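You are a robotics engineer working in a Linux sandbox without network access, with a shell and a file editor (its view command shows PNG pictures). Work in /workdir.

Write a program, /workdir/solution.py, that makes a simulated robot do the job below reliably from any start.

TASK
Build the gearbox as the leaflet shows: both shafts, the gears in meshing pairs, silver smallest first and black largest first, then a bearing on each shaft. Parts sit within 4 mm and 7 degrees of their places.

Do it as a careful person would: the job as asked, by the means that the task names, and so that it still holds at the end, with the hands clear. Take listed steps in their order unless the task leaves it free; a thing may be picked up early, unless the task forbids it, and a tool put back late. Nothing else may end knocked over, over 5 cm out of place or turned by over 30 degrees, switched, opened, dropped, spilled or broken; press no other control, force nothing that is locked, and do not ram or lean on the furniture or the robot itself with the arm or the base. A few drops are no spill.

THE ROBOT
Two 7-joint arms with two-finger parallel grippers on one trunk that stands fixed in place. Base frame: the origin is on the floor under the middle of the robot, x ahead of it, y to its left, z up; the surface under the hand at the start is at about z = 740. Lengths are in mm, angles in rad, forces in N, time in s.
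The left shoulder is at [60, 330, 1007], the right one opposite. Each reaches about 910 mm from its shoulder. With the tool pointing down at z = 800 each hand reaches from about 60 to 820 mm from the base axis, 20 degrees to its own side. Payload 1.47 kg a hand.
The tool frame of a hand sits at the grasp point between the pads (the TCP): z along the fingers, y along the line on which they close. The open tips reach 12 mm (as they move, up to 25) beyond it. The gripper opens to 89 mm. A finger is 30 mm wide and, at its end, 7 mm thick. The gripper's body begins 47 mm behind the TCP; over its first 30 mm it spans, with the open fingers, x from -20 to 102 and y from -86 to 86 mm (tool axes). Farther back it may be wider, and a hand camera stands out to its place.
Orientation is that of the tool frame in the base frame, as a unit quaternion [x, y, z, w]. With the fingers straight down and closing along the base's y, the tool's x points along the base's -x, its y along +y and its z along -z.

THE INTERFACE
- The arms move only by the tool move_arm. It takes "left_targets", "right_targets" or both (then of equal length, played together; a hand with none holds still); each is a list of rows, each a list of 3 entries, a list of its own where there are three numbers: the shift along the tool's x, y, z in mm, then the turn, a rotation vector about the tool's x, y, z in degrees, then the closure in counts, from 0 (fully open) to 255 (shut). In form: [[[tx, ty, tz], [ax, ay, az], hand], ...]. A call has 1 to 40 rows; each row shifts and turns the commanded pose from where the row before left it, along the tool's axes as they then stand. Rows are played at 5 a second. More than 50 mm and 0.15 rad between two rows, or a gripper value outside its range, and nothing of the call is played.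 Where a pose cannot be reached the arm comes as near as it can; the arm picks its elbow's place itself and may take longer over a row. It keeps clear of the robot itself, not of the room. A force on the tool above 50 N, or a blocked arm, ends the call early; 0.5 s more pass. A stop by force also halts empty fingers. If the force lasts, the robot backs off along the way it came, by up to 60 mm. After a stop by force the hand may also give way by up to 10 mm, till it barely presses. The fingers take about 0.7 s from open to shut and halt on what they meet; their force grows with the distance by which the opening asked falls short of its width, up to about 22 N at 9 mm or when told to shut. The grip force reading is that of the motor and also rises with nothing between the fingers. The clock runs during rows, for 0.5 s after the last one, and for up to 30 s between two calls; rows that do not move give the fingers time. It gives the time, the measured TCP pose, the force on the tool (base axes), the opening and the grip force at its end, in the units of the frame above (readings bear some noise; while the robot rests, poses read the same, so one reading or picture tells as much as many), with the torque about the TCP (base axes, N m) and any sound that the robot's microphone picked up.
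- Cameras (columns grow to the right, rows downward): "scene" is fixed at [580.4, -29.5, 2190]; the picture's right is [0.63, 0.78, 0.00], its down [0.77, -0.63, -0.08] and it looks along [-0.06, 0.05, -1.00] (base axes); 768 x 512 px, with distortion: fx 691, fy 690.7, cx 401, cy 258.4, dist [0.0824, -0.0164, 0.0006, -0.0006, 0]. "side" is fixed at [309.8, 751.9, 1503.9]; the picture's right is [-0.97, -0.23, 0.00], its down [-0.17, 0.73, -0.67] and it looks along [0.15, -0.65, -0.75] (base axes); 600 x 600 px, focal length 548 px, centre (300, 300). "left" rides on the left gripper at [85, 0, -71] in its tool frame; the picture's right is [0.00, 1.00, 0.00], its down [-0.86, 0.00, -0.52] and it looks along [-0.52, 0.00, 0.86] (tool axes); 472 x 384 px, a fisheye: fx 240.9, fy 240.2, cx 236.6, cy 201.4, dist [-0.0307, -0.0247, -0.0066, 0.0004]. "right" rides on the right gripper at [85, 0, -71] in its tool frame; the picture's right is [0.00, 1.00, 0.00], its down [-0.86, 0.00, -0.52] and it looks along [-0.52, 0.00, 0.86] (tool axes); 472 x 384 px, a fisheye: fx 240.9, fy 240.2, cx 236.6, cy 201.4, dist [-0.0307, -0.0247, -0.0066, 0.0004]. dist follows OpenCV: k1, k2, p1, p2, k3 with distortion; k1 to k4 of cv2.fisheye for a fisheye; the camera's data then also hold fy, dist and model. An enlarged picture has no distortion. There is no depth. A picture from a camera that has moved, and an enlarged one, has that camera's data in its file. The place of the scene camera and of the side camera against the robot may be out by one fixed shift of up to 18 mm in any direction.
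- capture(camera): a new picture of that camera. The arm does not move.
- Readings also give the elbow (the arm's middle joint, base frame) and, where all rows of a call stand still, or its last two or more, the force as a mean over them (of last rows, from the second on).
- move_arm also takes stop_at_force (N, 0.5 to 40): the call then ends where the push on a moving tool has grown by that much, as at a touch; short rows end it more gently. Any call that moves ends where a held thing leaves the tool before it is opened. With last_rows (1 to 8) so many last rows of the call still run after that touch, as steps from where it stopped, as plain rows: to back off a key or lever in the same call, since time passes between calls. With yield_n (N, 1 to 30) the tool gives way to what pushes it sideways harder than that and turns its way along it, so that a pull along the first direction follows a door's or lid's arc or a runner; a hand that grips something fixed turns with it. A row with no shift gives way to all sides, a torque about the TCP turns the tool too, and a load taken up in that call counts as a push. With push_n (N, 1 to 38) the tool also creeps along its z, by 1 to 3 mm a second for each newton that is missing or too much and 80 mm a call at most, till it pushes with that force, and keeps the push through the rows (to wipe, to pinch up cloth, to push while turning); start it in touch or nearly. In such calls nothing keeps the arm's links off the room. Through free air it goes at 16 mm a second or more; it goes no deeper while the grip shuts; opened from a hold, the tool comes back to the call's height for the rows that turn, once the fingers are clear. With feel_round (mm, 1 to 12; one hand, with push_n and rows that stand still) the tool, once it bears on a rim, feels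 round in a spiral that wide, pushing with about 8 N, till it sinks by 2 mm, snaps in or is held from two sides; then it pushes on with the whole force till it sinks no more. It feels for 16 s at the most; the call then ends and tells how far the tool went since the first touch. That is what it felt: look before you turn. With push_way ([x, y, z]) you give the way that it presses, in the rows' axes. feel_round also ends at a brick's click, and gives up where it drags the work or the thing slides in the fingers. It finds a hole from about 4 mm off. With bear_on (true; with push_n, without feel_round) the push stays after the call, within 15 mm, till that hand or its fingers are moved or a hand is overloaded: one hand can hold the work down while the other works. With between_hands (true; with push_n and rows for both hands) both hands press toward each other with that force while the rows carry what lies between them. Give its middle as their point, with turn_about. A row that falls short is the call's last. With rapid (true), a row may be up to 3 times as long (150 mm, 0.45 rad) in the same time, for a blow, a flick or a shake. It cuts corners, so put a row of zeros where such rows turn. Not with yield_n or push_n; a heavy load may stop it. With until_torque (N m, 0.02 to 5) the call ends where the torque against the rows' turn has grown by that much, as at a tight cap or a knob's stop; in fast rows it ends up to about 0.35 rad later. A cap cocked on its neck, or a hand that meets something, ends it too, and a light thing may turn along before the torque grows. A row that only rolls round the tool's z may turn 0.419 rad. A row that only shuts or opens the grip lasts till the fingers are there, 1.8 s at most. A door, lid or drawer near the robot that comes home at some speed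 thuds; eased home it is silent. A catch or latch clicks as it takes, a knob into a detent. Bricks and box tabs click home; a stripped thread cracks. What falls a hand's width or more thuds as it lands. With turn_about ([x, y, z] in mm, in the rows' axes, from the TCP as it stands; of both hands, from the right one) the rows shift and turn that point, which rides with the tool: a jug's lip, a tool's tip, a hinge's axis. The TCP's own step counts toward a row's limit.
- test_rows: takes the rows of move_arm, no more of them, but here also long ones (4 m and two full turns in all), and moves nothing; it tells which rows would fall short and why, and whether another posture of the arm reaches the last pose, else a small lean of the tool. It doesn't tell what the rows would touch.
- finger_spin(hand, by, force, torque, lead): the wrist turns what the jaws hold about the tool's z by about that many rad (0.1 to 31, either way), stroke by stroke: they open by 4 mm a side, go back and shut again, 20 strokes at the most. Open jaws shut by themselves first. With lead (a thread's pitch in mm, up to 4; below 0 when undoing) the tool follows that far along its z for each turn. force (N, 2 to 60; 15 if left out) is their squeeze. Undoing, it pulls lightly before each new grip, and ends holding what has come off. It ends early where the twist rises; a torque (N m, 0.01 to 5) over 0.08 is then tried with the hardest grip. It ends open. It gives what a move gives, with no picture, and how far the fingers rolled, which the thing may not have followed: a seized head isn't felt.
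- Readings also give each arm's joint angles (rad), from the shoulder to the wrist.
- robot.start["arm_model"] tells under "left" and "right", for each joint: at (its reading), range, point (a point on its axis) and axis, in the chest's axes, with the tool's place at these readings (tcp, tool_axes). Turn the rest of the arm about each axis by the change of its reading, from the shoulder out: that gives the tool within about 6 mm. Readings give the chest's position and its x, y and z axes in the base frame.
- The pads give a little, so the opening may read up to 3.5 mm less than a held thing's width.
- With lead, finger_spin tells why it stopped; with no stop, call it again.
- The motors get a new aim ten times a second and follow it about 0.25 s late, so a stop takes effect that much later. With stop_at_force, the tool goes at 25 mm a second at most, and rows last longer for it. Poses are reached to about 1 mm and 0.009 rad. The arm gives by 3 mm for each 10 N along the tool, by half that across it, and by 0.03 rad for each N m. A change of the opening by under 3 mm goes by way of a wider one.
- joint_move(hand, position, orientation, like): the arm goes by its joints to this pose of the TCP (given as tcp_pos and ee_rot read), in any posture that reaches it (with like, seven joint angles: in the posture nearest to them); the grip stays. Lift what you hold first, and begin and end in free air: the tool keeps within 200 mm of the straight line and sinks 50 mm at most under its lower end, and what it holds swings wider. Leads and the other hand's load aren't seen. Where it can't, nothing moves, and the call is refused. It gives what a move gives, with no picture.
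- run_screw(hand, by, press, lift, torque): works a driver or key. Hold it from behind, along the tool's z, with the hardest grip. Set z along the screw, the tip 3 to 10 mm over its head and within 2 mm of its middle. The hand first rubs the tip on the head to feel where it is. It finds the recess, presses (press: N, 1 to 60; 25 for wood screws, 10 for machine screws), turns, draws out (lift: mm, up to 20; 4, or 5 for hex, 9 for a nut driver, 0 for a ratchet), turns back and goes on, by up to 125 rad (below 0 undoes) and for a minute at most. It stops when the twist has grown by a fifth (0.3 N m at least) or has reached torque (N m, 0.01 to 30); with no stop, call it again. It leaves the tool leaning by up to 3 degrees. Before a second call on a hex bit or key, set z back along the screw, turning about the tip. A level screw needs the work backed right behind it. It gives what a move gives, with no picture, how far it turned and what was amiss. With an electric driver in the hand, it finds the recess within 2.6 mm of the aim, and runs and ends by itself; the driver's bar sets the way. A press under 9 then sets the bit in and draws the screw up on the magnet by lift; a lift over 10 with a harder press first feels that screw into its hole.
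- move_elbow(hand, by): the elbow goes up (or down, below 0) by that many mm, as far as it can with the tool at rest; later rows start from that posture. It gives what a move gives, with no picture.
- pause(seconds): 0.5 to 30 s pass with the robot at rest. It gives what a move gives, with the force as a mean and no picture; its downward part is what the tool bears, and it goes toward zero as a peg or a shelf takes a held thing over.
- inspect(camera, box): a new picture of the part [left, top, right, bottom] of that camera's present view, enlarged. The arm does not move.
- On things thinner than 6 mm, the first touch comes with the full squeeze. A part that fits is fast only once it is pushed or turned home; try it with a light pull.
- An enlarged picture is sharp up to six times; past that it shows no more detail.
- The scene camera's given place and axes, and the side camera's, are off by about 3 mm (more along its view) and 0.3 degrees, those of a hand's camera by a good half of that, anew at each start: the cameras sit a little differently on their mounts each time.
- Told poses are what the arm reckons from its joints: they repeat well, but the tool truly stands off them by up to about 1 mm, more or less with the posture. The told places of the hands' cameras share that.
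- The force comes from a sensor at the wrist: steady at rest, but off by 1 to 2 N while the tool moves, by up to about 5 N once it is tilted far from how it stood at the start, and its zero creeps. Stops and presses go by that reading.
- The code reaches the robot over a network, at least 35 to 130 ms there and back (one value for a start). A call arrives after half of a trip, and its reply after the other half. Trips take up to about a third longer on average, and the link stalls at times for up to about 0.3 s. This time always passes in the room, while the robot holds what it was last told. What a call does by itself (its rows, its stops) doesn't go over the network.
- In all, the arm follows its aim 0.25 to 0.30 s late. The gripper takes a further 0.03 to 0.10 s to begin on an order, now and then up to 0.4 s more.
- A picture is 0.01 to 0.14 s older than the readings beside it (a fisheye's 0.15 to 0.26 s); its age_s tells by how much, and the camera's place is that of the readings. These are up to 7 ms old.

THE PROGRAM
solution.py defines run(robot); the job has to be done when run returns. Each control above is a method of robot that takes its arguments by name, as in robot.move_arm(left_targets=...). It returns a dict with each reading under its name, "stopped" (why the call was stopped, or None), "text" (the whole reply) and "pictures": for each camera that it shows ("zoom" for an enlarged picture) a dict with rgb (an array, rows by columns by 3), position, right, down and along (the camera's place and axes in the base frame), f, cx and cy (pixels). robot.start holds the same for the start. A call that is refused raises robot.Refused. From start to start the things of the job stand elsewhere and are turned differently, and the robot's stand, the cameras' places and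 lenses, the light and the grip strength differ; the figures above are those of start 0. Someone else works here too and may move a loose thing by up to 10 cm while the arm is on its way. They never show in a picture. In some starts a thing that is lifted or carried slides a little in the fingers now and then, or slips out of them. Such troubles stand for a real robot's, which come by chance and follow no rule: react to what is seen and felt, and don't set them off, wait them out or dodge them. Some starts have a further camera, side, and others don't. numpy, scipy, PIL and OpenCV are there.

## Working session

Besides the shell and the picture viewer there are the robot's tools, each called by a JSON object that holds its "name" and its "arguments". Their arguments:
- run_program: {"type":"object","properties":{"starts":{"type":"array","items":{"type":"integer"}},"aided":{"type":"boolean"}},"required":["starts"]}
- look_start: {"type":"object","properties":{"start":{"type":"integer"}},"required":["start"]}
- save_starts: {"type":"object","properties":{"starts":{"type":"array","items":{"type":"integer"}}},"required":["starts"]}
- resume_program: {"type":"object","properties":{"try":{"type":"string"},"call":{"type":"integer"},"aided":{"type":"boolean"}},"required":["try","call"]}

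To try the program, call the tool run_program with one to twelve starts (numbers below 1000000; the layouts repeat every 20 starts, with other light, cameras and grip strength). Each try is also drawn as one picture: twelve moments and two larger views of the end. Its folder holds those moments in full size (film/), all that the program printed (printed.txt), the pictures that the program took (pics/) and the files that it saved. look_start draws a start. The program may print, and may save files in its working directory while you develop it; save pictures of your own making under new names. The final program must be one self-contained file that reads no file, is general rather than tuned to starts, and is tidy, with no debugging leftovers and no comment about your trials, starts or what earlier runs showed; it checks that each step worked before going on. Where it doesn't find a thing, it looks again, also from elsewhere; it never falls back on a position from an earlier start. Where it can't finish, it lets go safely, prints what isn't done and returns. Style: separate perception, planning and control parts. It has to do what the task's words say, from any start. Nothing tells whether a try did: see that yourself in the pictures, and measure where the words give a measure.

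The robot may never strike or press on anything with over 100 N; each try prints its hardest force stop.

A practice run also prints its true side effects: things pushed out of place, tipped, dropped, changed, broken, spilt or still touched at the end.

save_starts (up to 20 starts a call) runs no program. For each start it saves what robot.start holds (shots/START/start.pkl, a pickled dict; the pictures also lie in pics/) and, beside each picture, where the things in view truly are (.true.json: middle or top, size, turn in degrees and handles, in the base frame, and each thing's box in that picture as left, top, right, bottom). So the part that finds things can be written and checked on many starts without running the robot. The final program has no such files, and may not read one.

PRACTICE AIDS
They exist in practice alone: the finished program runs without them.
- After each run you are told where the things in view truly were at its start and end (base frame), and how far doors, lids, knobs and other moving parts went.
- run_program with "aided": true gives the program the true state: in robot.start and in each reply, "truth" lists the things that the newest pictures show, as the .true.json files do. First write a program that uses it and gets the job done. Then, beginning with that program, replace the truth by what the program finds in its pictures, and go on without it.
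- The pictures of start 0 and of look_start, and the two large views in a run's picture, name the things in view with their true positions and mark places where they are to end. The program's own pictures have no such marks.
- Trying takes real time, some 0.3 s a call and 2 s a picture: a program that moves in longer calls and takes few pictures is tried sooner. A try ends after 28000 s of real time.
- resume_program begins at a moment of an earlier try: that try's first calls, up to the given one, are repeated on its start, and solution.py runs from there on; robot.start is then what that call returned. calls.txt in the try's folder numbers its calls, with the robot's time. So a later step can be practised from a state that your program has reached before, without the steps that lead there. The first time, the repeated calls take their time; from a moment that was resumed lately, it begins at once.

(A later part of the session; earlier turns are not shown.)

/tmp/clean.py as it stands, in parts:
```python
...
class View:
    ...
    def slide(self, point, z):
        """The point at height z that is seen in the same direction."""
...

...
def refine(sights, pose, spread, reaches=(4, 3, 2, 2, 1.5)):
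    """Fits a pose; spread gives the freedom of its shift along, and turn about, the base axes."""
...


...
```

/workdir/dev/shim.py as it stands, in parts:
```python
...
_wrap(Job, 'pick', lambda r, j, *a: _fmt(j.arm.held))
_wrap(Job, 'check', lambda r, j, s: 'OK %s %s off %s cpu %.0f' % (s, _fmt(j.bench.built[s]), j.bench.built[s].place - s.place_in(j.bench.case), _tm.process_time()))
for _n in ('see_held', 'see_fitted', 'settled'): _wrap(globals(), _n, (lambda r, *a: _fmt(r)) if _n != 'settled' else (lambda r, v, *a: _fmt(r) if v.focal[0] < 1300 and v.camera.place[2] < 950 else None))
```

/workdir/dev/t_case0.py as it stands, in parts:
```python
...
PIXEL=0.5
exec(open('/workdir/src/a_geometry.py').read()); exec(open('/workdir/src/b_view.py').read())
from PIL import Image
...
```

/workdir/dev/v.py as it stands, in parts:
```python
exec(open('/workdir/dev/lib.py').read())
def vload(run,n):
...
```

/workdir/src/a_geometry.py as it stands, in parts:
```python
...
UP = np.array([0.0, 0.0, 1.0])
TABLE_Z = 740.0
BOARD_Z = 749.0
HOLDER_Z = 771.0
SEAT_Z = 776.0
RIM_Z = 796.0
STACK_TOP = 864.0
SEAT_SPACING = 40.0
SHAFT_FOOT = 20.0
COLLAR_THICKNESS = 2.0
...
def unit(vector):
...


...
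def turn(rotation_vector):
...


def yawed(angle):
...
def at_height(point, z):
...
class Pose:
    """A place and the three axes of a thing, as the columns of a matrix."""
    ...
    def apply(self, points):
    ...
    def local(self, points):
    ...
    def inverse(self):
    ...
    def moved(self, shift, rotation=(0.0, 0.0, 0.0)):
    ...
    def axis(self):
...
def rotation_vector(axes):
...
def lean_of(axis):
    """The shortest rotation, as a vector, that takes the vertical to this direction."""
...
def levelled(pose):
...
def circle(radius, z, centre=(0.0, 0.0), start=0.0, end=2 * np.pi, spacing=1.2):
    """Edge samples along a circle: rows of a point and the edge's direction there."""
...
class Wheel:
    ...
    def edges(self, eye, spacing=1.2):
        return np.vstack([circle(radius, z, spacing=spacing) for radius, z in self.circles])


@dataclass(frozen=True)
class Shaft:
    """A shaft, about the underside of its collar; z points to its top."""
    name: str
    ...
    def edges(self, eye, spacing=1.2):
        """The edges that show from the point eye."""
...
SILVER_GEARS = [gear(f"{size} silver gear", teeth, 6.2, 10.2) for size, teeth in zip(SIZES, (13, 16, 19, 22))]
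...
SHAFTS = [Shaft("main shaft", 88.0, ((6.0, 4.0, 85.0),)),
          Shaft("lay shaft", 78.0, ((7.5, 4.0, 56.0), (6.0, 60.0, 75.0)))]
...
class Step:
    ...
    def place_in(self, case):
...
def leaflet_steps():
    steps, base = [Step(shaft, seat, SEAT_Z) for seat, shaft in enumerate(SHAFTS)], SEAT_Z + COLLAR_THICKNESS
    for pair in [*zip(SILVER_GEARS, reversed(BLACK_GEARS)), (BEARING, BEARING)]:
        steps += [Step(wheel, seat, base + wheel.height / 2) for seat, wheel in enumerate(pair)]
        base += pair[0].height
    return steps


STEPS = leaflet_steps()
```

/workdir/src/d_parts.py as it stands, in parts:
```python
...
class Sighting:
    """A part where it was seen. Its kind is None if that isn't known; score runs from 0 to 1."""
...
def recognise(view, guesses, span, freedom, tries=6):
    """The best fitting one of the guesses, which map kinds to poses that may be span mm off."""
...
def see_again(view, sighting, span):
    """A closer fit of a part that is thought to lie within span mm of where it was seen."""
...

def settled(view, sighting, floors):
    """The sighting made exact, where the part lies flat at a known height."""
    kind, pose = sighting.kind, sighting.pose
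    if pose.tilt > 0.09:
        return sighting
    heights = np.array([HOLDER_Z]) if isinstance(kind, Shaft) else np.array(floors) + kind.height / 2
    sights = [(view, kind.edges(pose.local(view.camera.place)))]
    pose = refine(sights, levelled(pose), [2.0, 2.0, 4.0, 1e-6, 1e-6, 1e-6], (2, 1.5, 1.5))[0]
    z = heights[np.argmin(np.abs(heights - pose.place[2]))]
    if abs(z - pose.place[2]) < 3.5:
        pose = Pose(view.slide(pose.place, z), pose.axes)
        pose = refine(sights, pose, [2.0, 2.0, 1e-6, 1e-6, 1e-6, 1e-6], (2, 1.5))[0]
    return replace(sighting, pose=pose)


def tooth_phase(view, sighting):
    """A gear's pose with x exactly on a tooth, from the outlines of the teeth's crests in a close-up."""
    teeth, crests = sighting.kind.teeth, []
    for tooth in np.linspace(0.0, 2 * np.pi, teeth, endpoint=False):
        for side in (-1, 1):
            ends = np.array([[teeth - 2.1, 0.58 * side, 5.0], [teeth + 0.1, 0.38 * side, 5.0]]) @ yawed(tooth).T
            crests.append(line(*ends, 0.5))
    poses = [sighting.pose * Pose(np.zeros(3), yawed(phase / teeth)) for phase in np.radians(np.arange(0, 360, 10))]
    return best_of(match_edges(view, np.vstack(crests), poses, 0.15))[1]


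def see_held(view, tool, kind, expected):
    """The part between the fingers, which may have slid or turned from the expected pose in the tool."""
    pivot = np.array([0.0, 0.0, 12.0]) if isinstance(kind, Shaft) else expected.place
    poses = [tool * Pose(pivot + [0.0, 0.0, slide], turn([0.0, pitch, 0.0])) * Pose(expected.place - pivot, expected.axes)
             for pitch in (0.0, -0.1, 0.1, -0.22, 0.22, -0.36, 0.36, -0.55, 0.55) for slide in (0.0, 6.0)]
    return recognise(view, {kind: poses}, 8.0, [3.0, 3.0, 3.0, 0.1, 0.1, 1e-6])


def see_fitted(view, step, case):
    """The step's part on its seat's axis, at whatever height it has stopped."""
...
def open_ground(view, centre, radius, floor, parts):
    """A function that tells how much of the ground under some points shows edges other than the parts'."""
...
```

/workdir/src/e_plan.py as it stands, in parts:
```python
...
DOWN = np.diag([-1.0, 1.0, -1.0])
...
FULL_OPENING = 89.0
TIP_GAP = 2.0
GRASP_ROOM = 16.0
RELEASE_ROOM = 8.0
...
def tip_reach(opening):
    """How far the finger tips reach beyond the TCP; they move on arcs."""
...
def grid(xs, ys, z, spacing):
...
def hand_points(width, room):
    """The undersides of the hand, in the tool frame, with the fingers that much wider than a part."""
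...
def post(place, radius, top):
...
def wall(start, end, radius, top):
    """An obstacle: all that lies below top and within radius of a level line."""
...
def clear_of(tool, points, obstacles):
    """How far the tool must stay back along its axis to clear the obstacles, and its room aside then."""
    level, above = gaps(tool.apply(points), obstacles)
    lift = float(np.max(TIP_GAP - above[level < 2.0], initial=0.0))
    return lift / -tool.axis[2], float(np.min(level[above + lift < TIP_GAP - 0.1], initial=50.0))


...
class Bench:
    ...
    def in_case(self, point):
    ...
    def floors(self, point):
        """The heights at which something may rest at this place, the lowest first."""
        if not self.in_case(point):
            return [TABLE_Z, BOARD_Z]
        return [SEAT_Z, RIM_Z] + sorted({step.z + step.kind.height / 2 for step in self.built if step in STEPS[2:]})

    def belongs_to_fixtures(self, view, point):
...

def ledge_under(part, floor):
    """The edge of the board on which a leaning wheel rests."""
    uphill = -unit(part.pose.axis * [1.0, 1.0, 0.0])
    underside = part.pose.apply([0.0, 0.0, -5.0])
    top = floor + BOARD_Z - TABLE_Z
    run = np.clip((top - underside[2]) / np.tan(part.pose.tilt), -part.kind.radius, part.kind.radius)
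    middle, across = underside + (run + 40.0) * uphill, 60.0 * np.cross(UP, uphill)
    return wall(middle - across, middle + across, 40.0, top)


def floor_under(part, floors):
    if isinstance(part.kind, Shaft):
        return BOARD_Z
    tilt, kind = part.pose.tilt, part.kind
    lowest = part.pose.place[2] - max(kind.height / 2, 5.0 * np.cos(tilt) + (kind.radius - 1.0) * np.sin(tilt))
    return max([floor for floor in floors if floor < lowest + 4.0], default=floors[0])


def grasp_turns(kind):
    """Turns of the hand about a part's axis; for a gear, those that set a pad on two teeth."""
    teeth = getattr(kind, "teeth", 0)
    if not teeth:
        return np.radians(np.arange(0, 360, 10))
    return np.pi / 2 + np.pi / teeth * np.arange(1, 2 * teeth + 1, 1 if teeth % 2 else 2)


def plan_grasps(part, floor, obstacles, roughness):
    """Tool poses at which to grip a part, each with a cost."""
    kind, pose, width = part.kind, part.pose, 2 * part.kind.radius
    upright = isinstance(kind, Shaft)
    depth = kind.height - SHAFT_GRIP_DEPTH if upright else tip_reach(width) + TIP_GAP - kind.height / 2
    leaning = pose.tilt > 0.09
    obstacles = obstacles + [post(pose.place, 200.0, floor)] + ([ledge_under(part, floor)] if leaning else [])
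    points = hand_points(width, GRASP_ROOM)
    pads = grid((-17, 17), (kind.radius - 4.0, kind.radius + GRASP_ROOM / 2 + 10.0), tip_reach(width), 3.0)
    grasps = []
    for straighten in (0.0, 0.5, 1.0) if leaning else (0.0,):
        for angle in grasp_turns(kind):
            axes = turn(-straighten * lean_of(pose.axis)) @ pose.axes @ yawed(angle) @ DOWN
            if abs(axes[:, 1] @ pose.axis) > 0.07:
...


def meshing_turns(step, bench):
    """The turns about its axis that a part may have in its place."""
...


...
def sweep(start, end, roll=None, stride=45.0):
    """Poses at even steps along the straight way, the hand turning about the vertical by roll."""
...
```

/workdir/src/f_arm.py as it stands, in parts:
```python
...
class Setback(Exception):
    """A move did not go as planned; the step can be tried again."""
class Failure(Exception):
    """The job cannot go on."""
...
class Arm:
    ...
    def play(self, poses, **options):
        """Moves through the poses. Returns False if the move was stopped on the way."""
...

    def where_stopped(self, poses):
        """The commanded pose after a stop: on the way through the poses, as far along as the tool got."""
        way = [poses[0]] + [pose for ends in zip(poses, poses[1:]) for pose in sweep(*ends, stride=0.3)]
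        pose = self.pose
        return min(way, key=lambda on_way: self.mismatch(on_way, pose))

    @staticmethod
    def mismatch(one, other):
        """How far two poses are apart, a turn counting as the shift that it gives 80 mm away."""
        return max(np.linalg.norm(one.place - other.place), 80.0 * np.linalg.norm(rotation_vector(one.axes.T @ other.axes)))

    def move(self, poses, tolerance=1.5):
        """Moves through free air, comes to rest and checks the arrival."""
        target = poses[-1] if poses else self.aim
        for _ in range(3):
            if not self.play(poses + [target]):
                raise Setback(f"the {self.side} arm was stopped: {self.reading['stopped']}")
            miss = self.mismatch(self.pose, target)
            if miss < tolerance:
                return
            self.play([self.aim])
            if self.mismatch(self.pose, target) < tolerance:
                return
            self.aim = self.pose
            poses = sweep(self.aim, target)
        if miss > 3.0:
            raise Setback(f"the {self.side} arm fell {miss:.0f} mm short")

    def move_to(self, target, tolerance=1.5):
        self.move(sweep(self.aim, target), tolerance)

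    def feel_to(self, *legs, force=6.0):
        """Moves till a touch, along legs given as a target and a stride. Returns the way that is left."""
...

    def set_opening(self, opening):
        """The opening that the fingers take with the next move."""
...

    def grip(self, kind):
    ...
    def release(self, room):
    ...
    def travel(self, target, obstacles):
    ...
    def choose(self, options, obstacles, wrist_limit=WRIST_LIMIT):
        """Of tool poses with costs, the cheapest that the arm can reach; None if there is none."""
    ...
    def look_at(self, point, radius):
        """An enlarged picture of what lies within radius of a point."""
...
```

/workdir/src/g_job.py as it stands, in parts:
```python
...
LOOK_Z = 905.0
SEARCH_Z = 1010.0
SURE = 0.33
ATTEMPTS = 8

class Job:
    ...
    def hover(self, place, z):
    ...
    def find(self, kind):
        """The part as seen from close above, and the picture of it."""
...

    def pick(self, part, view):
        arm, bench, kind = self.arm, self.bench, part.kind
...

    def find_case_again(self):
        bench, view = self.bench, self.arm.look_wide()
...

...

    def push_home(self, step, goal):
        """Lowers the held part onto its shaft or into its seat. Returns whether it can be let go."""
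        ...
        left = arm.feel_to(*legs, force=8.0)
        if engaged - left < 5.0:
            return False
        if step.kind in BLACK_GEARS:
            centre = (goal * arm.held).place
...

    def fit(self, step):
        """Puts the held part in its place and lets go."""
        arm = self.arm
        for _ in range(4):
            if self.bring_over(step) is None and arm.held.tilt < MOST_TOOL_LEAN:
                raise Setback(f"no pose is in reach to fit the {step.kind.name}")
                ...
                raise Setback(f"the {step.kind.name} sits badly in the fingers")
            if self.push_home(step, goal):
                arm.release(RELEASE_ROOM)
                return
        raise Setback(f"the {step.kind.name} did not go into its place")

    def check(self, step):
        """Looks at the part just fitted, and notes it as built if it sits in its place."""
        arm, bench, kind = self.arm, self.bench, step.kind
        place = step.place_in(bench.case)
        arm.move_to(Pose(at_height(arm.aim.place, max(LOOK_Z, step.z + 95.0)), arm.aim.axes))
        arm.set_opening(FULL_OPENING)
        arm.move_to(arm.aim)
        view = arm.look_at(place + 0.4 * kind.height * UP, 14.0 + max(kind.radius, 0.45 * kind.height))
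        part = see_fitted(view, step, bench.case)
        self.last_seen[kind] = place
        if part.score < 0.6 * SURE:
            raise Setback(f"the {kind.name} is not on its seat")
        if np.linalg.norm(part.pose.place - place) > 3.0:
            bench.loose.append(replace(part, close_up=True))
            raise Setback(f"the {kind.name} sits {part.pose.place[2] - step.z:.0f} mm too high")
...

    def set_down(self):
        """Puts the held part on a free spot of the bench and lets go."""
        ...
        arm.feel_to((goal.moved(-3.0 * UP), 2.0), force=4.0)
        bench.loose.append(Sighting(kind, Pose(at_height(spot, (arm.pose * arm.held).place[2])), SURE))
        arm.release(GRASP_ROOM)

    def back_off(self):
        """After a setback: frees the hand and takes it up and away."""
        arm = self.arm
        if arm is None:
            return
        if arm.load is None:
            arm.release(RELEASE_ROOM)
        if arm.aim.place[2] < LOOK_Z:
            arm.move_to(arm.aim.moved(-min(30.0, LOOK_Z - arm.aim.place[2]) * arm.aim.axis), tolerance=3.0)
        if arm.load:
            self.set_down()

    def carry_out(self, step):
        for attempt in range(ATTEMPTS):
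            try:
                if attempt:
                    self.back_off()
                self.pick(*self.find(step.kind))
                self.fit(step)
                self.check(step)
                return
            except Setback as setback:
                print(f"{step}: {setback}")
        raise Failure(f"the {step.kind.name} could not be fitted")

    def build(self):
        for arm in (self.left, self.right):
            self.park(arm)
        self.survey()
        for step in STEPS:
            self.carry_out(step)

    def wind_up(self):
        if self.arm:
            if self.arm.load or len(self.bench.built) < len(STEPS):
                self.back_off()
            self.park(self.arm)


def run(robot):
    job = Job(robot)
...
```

```bash
cd /workdir; cat > dev/ed.py <<'E'
import re
def sub(f,a,b,n=1):
    p='/workdir/src/'+f; s=open(p).read()
    assert a in s, ('missing',f,a[:70])
    open(p,'w').write(s.replace(a,b) if n==0 else s.replace(a,b,n))
def block(f,start,end,new):
    p='/workdir/src/'+f; s=open(p).read()
    a=s.index(start); b=s.index(end,a+1) if end else len(s)
    open(p,'w').write(s[:a]+new+s[b:])
E
python3 - <<'E'
import sys; sys.path.insert(0,'/workdir/dev')
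from ed import *
sub('a_geometry.py','STACK_TOP = 864.0\n','STACK_BASE = 779.0\nSTACK_TOP = 864.0\n')
sub('a_geometry.py','for seat, shaft in enumerate(SHAFTS)], SEAT_Z + COLLAR_THICKNESS','for seat, shaft in enumerate(SHAFTS)], STACK_BASE')
sub('a_geometry.py','''        return np.vstack([circle(radius, z, spacing=spacing) for radius, z in self.circles])
''','''        return np.vstack([circle(radius, z, spacing=spacing) for radius, z in self.circles])

    def resting_height(self, tilt):
        """How high its middle is above the floor that it touches."""
        return max(z * np.cos(tilt) + radius * np.sin(tilt) for radius, z in (*self.circles, (self.radius - 1.2, 5.0)))
''')
block('d_parts.py','def settled(','def tooth_phase(','''def settled(view, sighting, floors):
    """The sighting made exact by what holds for a thing at rest: it is level or it leans, on a floor."""
    kind, pose = sighting.kind, sighting.pose
    sights, turning = [(view, kind.edges(pose.local(view.camera.place)))], [0.05, 0.05, 1e-6]
    if np.sin(pose.tilt) < min(0.2, 3.0 / kind.radius):
        turning = [1e-6] * 3
        pose = refine(sights, levelled(pose), [2.0, 2.0, 4.0] + turning, (2, 1.5, 1.5))[0]
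    heights = np.array([HOLDER_Z]) if isinstance(kind, Shaft) else np.array(floors) + kind.resting_height(pose.tilt)
    z = heights[np.argmin(np.abs(heights - pose.place[2]))]
    if abs(z - pose.place[2]) < 3.5:
        pose = refine(sights, Pose(view.slide(pose.place, z), pose.axes), [2.0, 2.0, 1e-6] + turning, (2, 1.5))[0]
    return replace(sighting, pose=pose)


''')
sub('d_parts.py','''    return recognise(view, {kind: poses}, 8.0, [3.0, 3.0, 3.0, 0.1, 0.1, 1e-6])
''','''    part = recognise(view, {kind: poses}, 8.0, [3.0, 3.0, 3.0, 0.1, 0.1, 1e-6])
    if isinstance(kind, Shaft) and part.pose.axis @ poses[0].axis > np.cos(0.05):
        sights = [(view, kind.edges(part.pose.local(view.camera.place)))]
        part.pose = refine(sights, Pose(part.pose.place, poses[0].axes), [3.0] * 3 + [1e-6] * 3, (5, 4, 3, 2, 1.5))[0]
    return part
''')
sub('e_plan.py','''        return [SEAT_Z, RIM_Z] + sorted({step.z + step.kind.height / 2 for step in self.built if step in STEPS[2:]})
''','''        return [SEAT_Z, RIM_Z] + sorted({step.z + rise for step in self.built if step in STEPS[2:] for rise in (3.0, 7.0)})
''')
block('e_plan.py','def ledge_under(','def grasp_turns(','''def ledge_under(part, floor):
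    """The edge on which a leaning wheel rests, a little lower than it is: the fingers may come down to it."""
    uphill = -unit(part.pose.axis * [1.0, 1.0, 0.0])
    underside = part.pose.apply([0.0, 0.0, -part.kind.height / 2])
    top = floor + BOARD_Z - TABLE_Z
    run = np.clip((top - underside[2]) / np.tan(part.pose.tilt), -part.kind.radius, part.kind.radius)
    middle, across = underside + (run + 42.0) * uphill, 60.0 * np.cross(UP, uphill)
    return wall(middle - across, middle + across, 40.0, top - 1.0)


def floor_under(part, floors):
    if isinstance(part.kind, Shaft):
        return BOARD_Z
    lowest = part.pose.place[2] - part.kind.resting_height(part.pose.tilt)
    return max([floor for floor in floors if floor < lowest + 3.0], default=floors[0])


''')
block('e_plan.py','    leaning = pose.tilt > 0.09','def meshing_turns(','''    leaning = pose.tilt > 0.05
    ground = [post(pose.place, 200.0, floor - 0.5)] + ([ledge_under(part, floor)] if leaning else [])
    points = hand_points(width, GRASP_ROOM)
    pads = grid((-17, 17), (kind.radius - 4.0, kind.radius + GRASP_ROOM / 2 + 10.0), tip_reach(width), 3.0)
    grasps = []
    for straighten in (0.0, 0.5, 1.0) if leaning else (0.0,):
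        for angle in grasp_turns(kind):
            axes = turn(-straighten * lean_of(pose.axis)) @ pose.axes @ yawed(angle) @ DOWN
            if abs(axes[:, 1] @ pose.axis) > 0.07:
                continue
            for shift in (0.0,) if upright else (0.0, -4.0, 4.0):
                tool = Pose(pose.place - depth * axes[:, 2] + shift * axes[:, 0], axes)
                lift, room = clear_of(tool, points, obstacles)
                lift = max(lift, clear_of(tool, points, ground)[0])
                if lift < 4.5 + 4.0 * straighten:
                    cost = 3.0 * lift + 20.0 / room + 0.4 * abs(shift) + 25.0 * straighten * pose.tilt
                    cost += 0.0 if upright else (10.0 if leaning else 60.0) * roughness(tool.apply(pads))
                    grasps.append((cost + 15.0 * abs(axes[2, 1]), tool.moved(-lift * tool.axis)))
    return grasps


''')
sub('e_plan.py','''    lift = float(np.max(TIP_GAP - above[level < 2.0], initial=0.0))
    return lift / -tool.axis[2], float(np.min(level[above + lift < TIP_GAP - 0.1], initial=50.0))''','''    lift = float(np.max(TIP_GAP - above[level < 2.0], initial=0.0))
    return lift / -tool.axis[2], float(np.min(level[above + lift < TIP_GAP - 0.1], initial=50.0))''')
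block('f_arm.py','    def where_stopped(','    def move_to(','''    def where_stopped(self, poses):
        """The commanded pose after a stop: the measured one, or the nearest on the way through the poses."""
        pose = self.pose
        if "now the measured" in self.reading["stopped"]:
            return pose
        way = [poses[0]] + [between for ends in zip(poses, poses[1:]) for between in sweep(*ends, stride=0.3)]
        return min(way, key=lambda on_way: self.mismatch(on_way, pose))

    @staticmethod
    def mismatch(one, other):
        """How far two poses are apart, a turn counting as the shift that it gives 80 mm away."""
        return max(np.linalg.norm(one.place - other.place), 80.0 * np.linalg.norm(rotation_vector(one.axes.T @ other.axes)))

    def move(self, poses, tolerance=2.0):
        """Moves through free air, comes to rest, and makes up for what the arrival is off."""
        target = poses[-1] if poses else self.aim
        for _ in range(3):
            if not self.play(poses + [target]):
                raise Setback(f"the {self.side} arm was stopped: {self.reading['stopped']}")
            pose = self.pose
            reached = Pose(pose.place, pose.axes if self.mismatch(Pose(target.place, pose.axes), target) > 1.2 else target.axes)
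            miss = self.mismatch(reached, target)
            if miss < tolerance:
                return
            self.aim = reached
            poses = sweep(reached, target)
        if miss > 3.0:
            raise Setback(f"the {self.side} arm fell {miss:.0f} mm short")

''')
sub('f_arm.py','def move_to(self, target, tolerance=1.5)','def move_to(self, target, tolerance=2.0)')
sub('f_arm.py','''    def set_opening(''','''    def feel_round(self):
        """Feels about for the hole, pressing lightly, and goes in as far as it can."""
        self.play([self.aim], push_n=8.0, feel_round=4.0)
        self.aim = Pose(self.pose.place, self.aim.axes)

    def set_opening(''')
block('g_job.py','    def pick(','    def find_case_again(','''    def approach(self, part, view):
        """Brings the open fingers to just short of a part. Returns the grasp and the part as last seen."""
        arm, bench, kind = self.arm, self.bench, part.kind
        floors, obstacles = bench.floors(part.pose.place), bench.obstacles(but=part)
        floor = floor_under(part, floors)
        roughness = open_ground(view, part.pose.place, 60.0, floor, [part] if isinstance(kind, Wheel) else [])
        arm.set_opening(2 * kind.radius + GRASP_ROOM)

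        def in_front(grasp):
            return arm.mismatch(arm.aim, grasp.moved(-APPROACH * grasp.axis)) < 12.0

        for looks in range(4):
            grasps = [(cost + 8.0 * sum(arm.mismatch(pose, bad) < 25.0 for bad in self.bad_grasps) - 4.0 * in_front(pose), pose)
                      for cost, pose in plan_grasps(part, floor, obstacles, roughness)]
            grasp = arm.choose(grasps, bench.obstacles())
            if grasp is None:
                raise Setback(f"there is no room to grip the {kind.name}")
            if looks and in_front(grasp):
                return grasp, part
            arm.travel(grasp.moved(-APPROACH * grasp.axis), bench.obstacles())
            view = arm.look_at(part.pose.apply([0.0, 0.0, kind.height / 2]), 10.0 + max(kind.radius, 0.4 * kind.height))
            part = settled(view, see_again(view, part, 6.0), floors)
            if part.score < SURE:
                break
        raise Setback(f"the {kind.name} does not lie as it was seen")

    def pick(self, part, view):
        arm, bench, kind = self.arm, self.bench, part.kind
        self.last_seen[kind] = part.pose.place
        grasp, seen = self.approach(part, view)
        arm.move_to(grasp.moved((5.0 - APPROACH) * grasp.axis), tolerance=1.2)
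        self.bad_grasps.append(grasp)
        left = arm.feel_to((grasp.moved(-16.0 * grasp.axis), 5.0), (grasp, 3.0), force=5.0)
        if left > 3.0:
            raise Setback(f"the fingers met something on the way to the {kind.name}")
        if arm.reading["stopped"]:
            arm.move_to(arm.aim.moved(-1.5 * grasp.axis))
        arm.grip(kind)
        self.bad_grasps.pop()
        arm.held = arm.pose.inverse() * seen.pose
        arm.held.place[1] = 0.0
        bench.loose.remove(part)
        if isinstance(kind, Shaft):
            bench.holders.append(seen.pose.place)
        arm.move_to(arm.aim.moved(-30.0 * arm.aim.axis), tolerance=3.0)

''')
sub('g_job.py','SURE = 0.33\n','APPROACH = 65.0\nSURE = 0.33\n')
sub('g_job.py','''    def push_home(self, step, goal):''','''    def push_home(self, step, goal, feel):''')
sub('g_job.py','''        if engaged - left < 5.0:
            return False
''','''        if feel and abs(engaged - left) < 5.0:
            arm.feel_round()
            left = arm.aim.place[2] - goal.place[2]
        if engaged - left < 5.0:
            return False
''')
sub('g_job.py','''        for _ in range(4):
            if self.bring_over''','''        for attempt in range(4):
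            if self.bring_over''')
sub('g_job.py','self.push_home(step, goal):','self.push_home(step, goal, feel=attempt > 0):')
block('g_job.py','    def check(','    def set_down(','''    def check(self, step):
        """Looks at the step's seat from above. Notes the part as built, or as loose if it sits too high."""
        arm, bench, kind = self.arm, self.bench, step.kind
        place = step.place_in(bench.case)
        view = arm.look_at(place + 0.4 * kind.height * UP, 14.0 + max(kind.radius, 0.45 * kind.height))
        part = see_fitted(view, step, bench.case)
        if part.score < 0.6 * SURE:
            return
        if np.linalg.norm(part.pose.place - place) < 3.5:
            bench.built[step] = tooth_phase(view, part) if kind in SILVER_GEARS else part.pose
        else:
            bench.loose.append(replace(part, close_up=True))

''')
sub('g_job.py','''                arm.release(RELEASE_ROOM)
                return
''','''                arm.release(RELEASE_ROOM)
                arm.move_to(Pose(at_height(arm.aim.place, max(LOOK_Z, step.z + 95.0)), arm.aim.axes))
                arm.set_opening(FULL_OPENING)
                arm.move_to(arm.aim)
                return
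''')
block('g_job.py','    def back_off(','    def build(','''    def back_off(self):
        """Frees the hand and takes it up and away."""
        arm = self.arm
        if arm.load is None:
            arm.release(RELEASE_ROOM)
        if arm.aim.place[2] < LOOK_Z:
            arm.move_to(arm.aim.moved(-min(30.0, LOOK_Z - arm.aim.place[2]) * arm.aim.axis), tolerance=3.0)
        if arm.load:
            self.set_down()

    def recover(self, step):
        """After a setback: a part that got away over the case may have fallen into its place."""
        if self.arm is None:
            return
        self.back_off()
        if self.arm.mount and self.bench.in_case(self.last_seen.get(step.kind, np.zeros(3))):
            self.bench.loose = [part for part in self.bench.loose if not self.bench.in_case(part.pose.place)]
            self.hover(step.place_in(self.bench.case), max(LOOK_Z, step.z + 95.0))
            self.find_case_again()
            self.check(step)

    def carry_out(self, step):
        for attempt in range(ATTEMPTS):
            try:
                if attempt:
                    self.recover(step)
                if step not in self.bench.built:
                    self.fetch_and_fit(step)
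                return
            except Setback as setback:
                print(f"{step}: {setback}")
        raise Failure(f"the {step.kind.name} could not be fitted")

    def fetch_and_fit(self, step):
        self.pick(*self.find(step.kind))
        try:
            self.fit(step)
        finally:
            self.last_seen[step.kind] = self.arm.pose.place
        self.check(step)
        if step not in self.bench.built:
            raise Setback(f"the {step.kind.name} does not sit in its place")

''')
sub('g_job.py','''        bench.loose.append(Sighting(kind, Pose(at_height(spot,''','''        self.last_seen[kind] = spot
        bench.loose.append(Sighting(kind, Pose(at_height(spot,''')
E
sed -i "s/_wrap(Job, 'check', lambda r, j, s: 'OK/_wrap(Job, 'check', lambda r, j, s: 'FAILED' if s not in j.bench.built else 'OK/" dev/shim.py
cat > dev/sum.py <<'E'
import sys,glob,re
for d in sorted(glob.glob('/workdir/runs/%03d_*'%int(sys.argv[1])),key=lambda d:int(d.split('start')[1])):
    L=open(d+'/log.txt').read().split('\n')
    ok=sum('check OK' in l for l in L)
    stops=[l for l in L if 'stopped in' in l]
    print(d.split('/')[-1],'ok',ok,'stops',len(stops),'NO',sum('can_follow NO' in l for l in L),'surveys',sum(l.startswith('  survey') for l in L),'maxj7 %.2f'%max(abs(float(m)) for m in re.findall(r'j7 (\S+)','\n'.join(L))),'minel',min(int(m) for m in re.findall(r' el (\d+)','\n'.join(L))))
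    for i,l in enumerate(L):
        if '!!' in l and not any('!!' in x for x in L[max(0,i-1):i]): print('   ',i+1,l[:160])
E
dev/build.sh
```

```text
1566 solution.py
```

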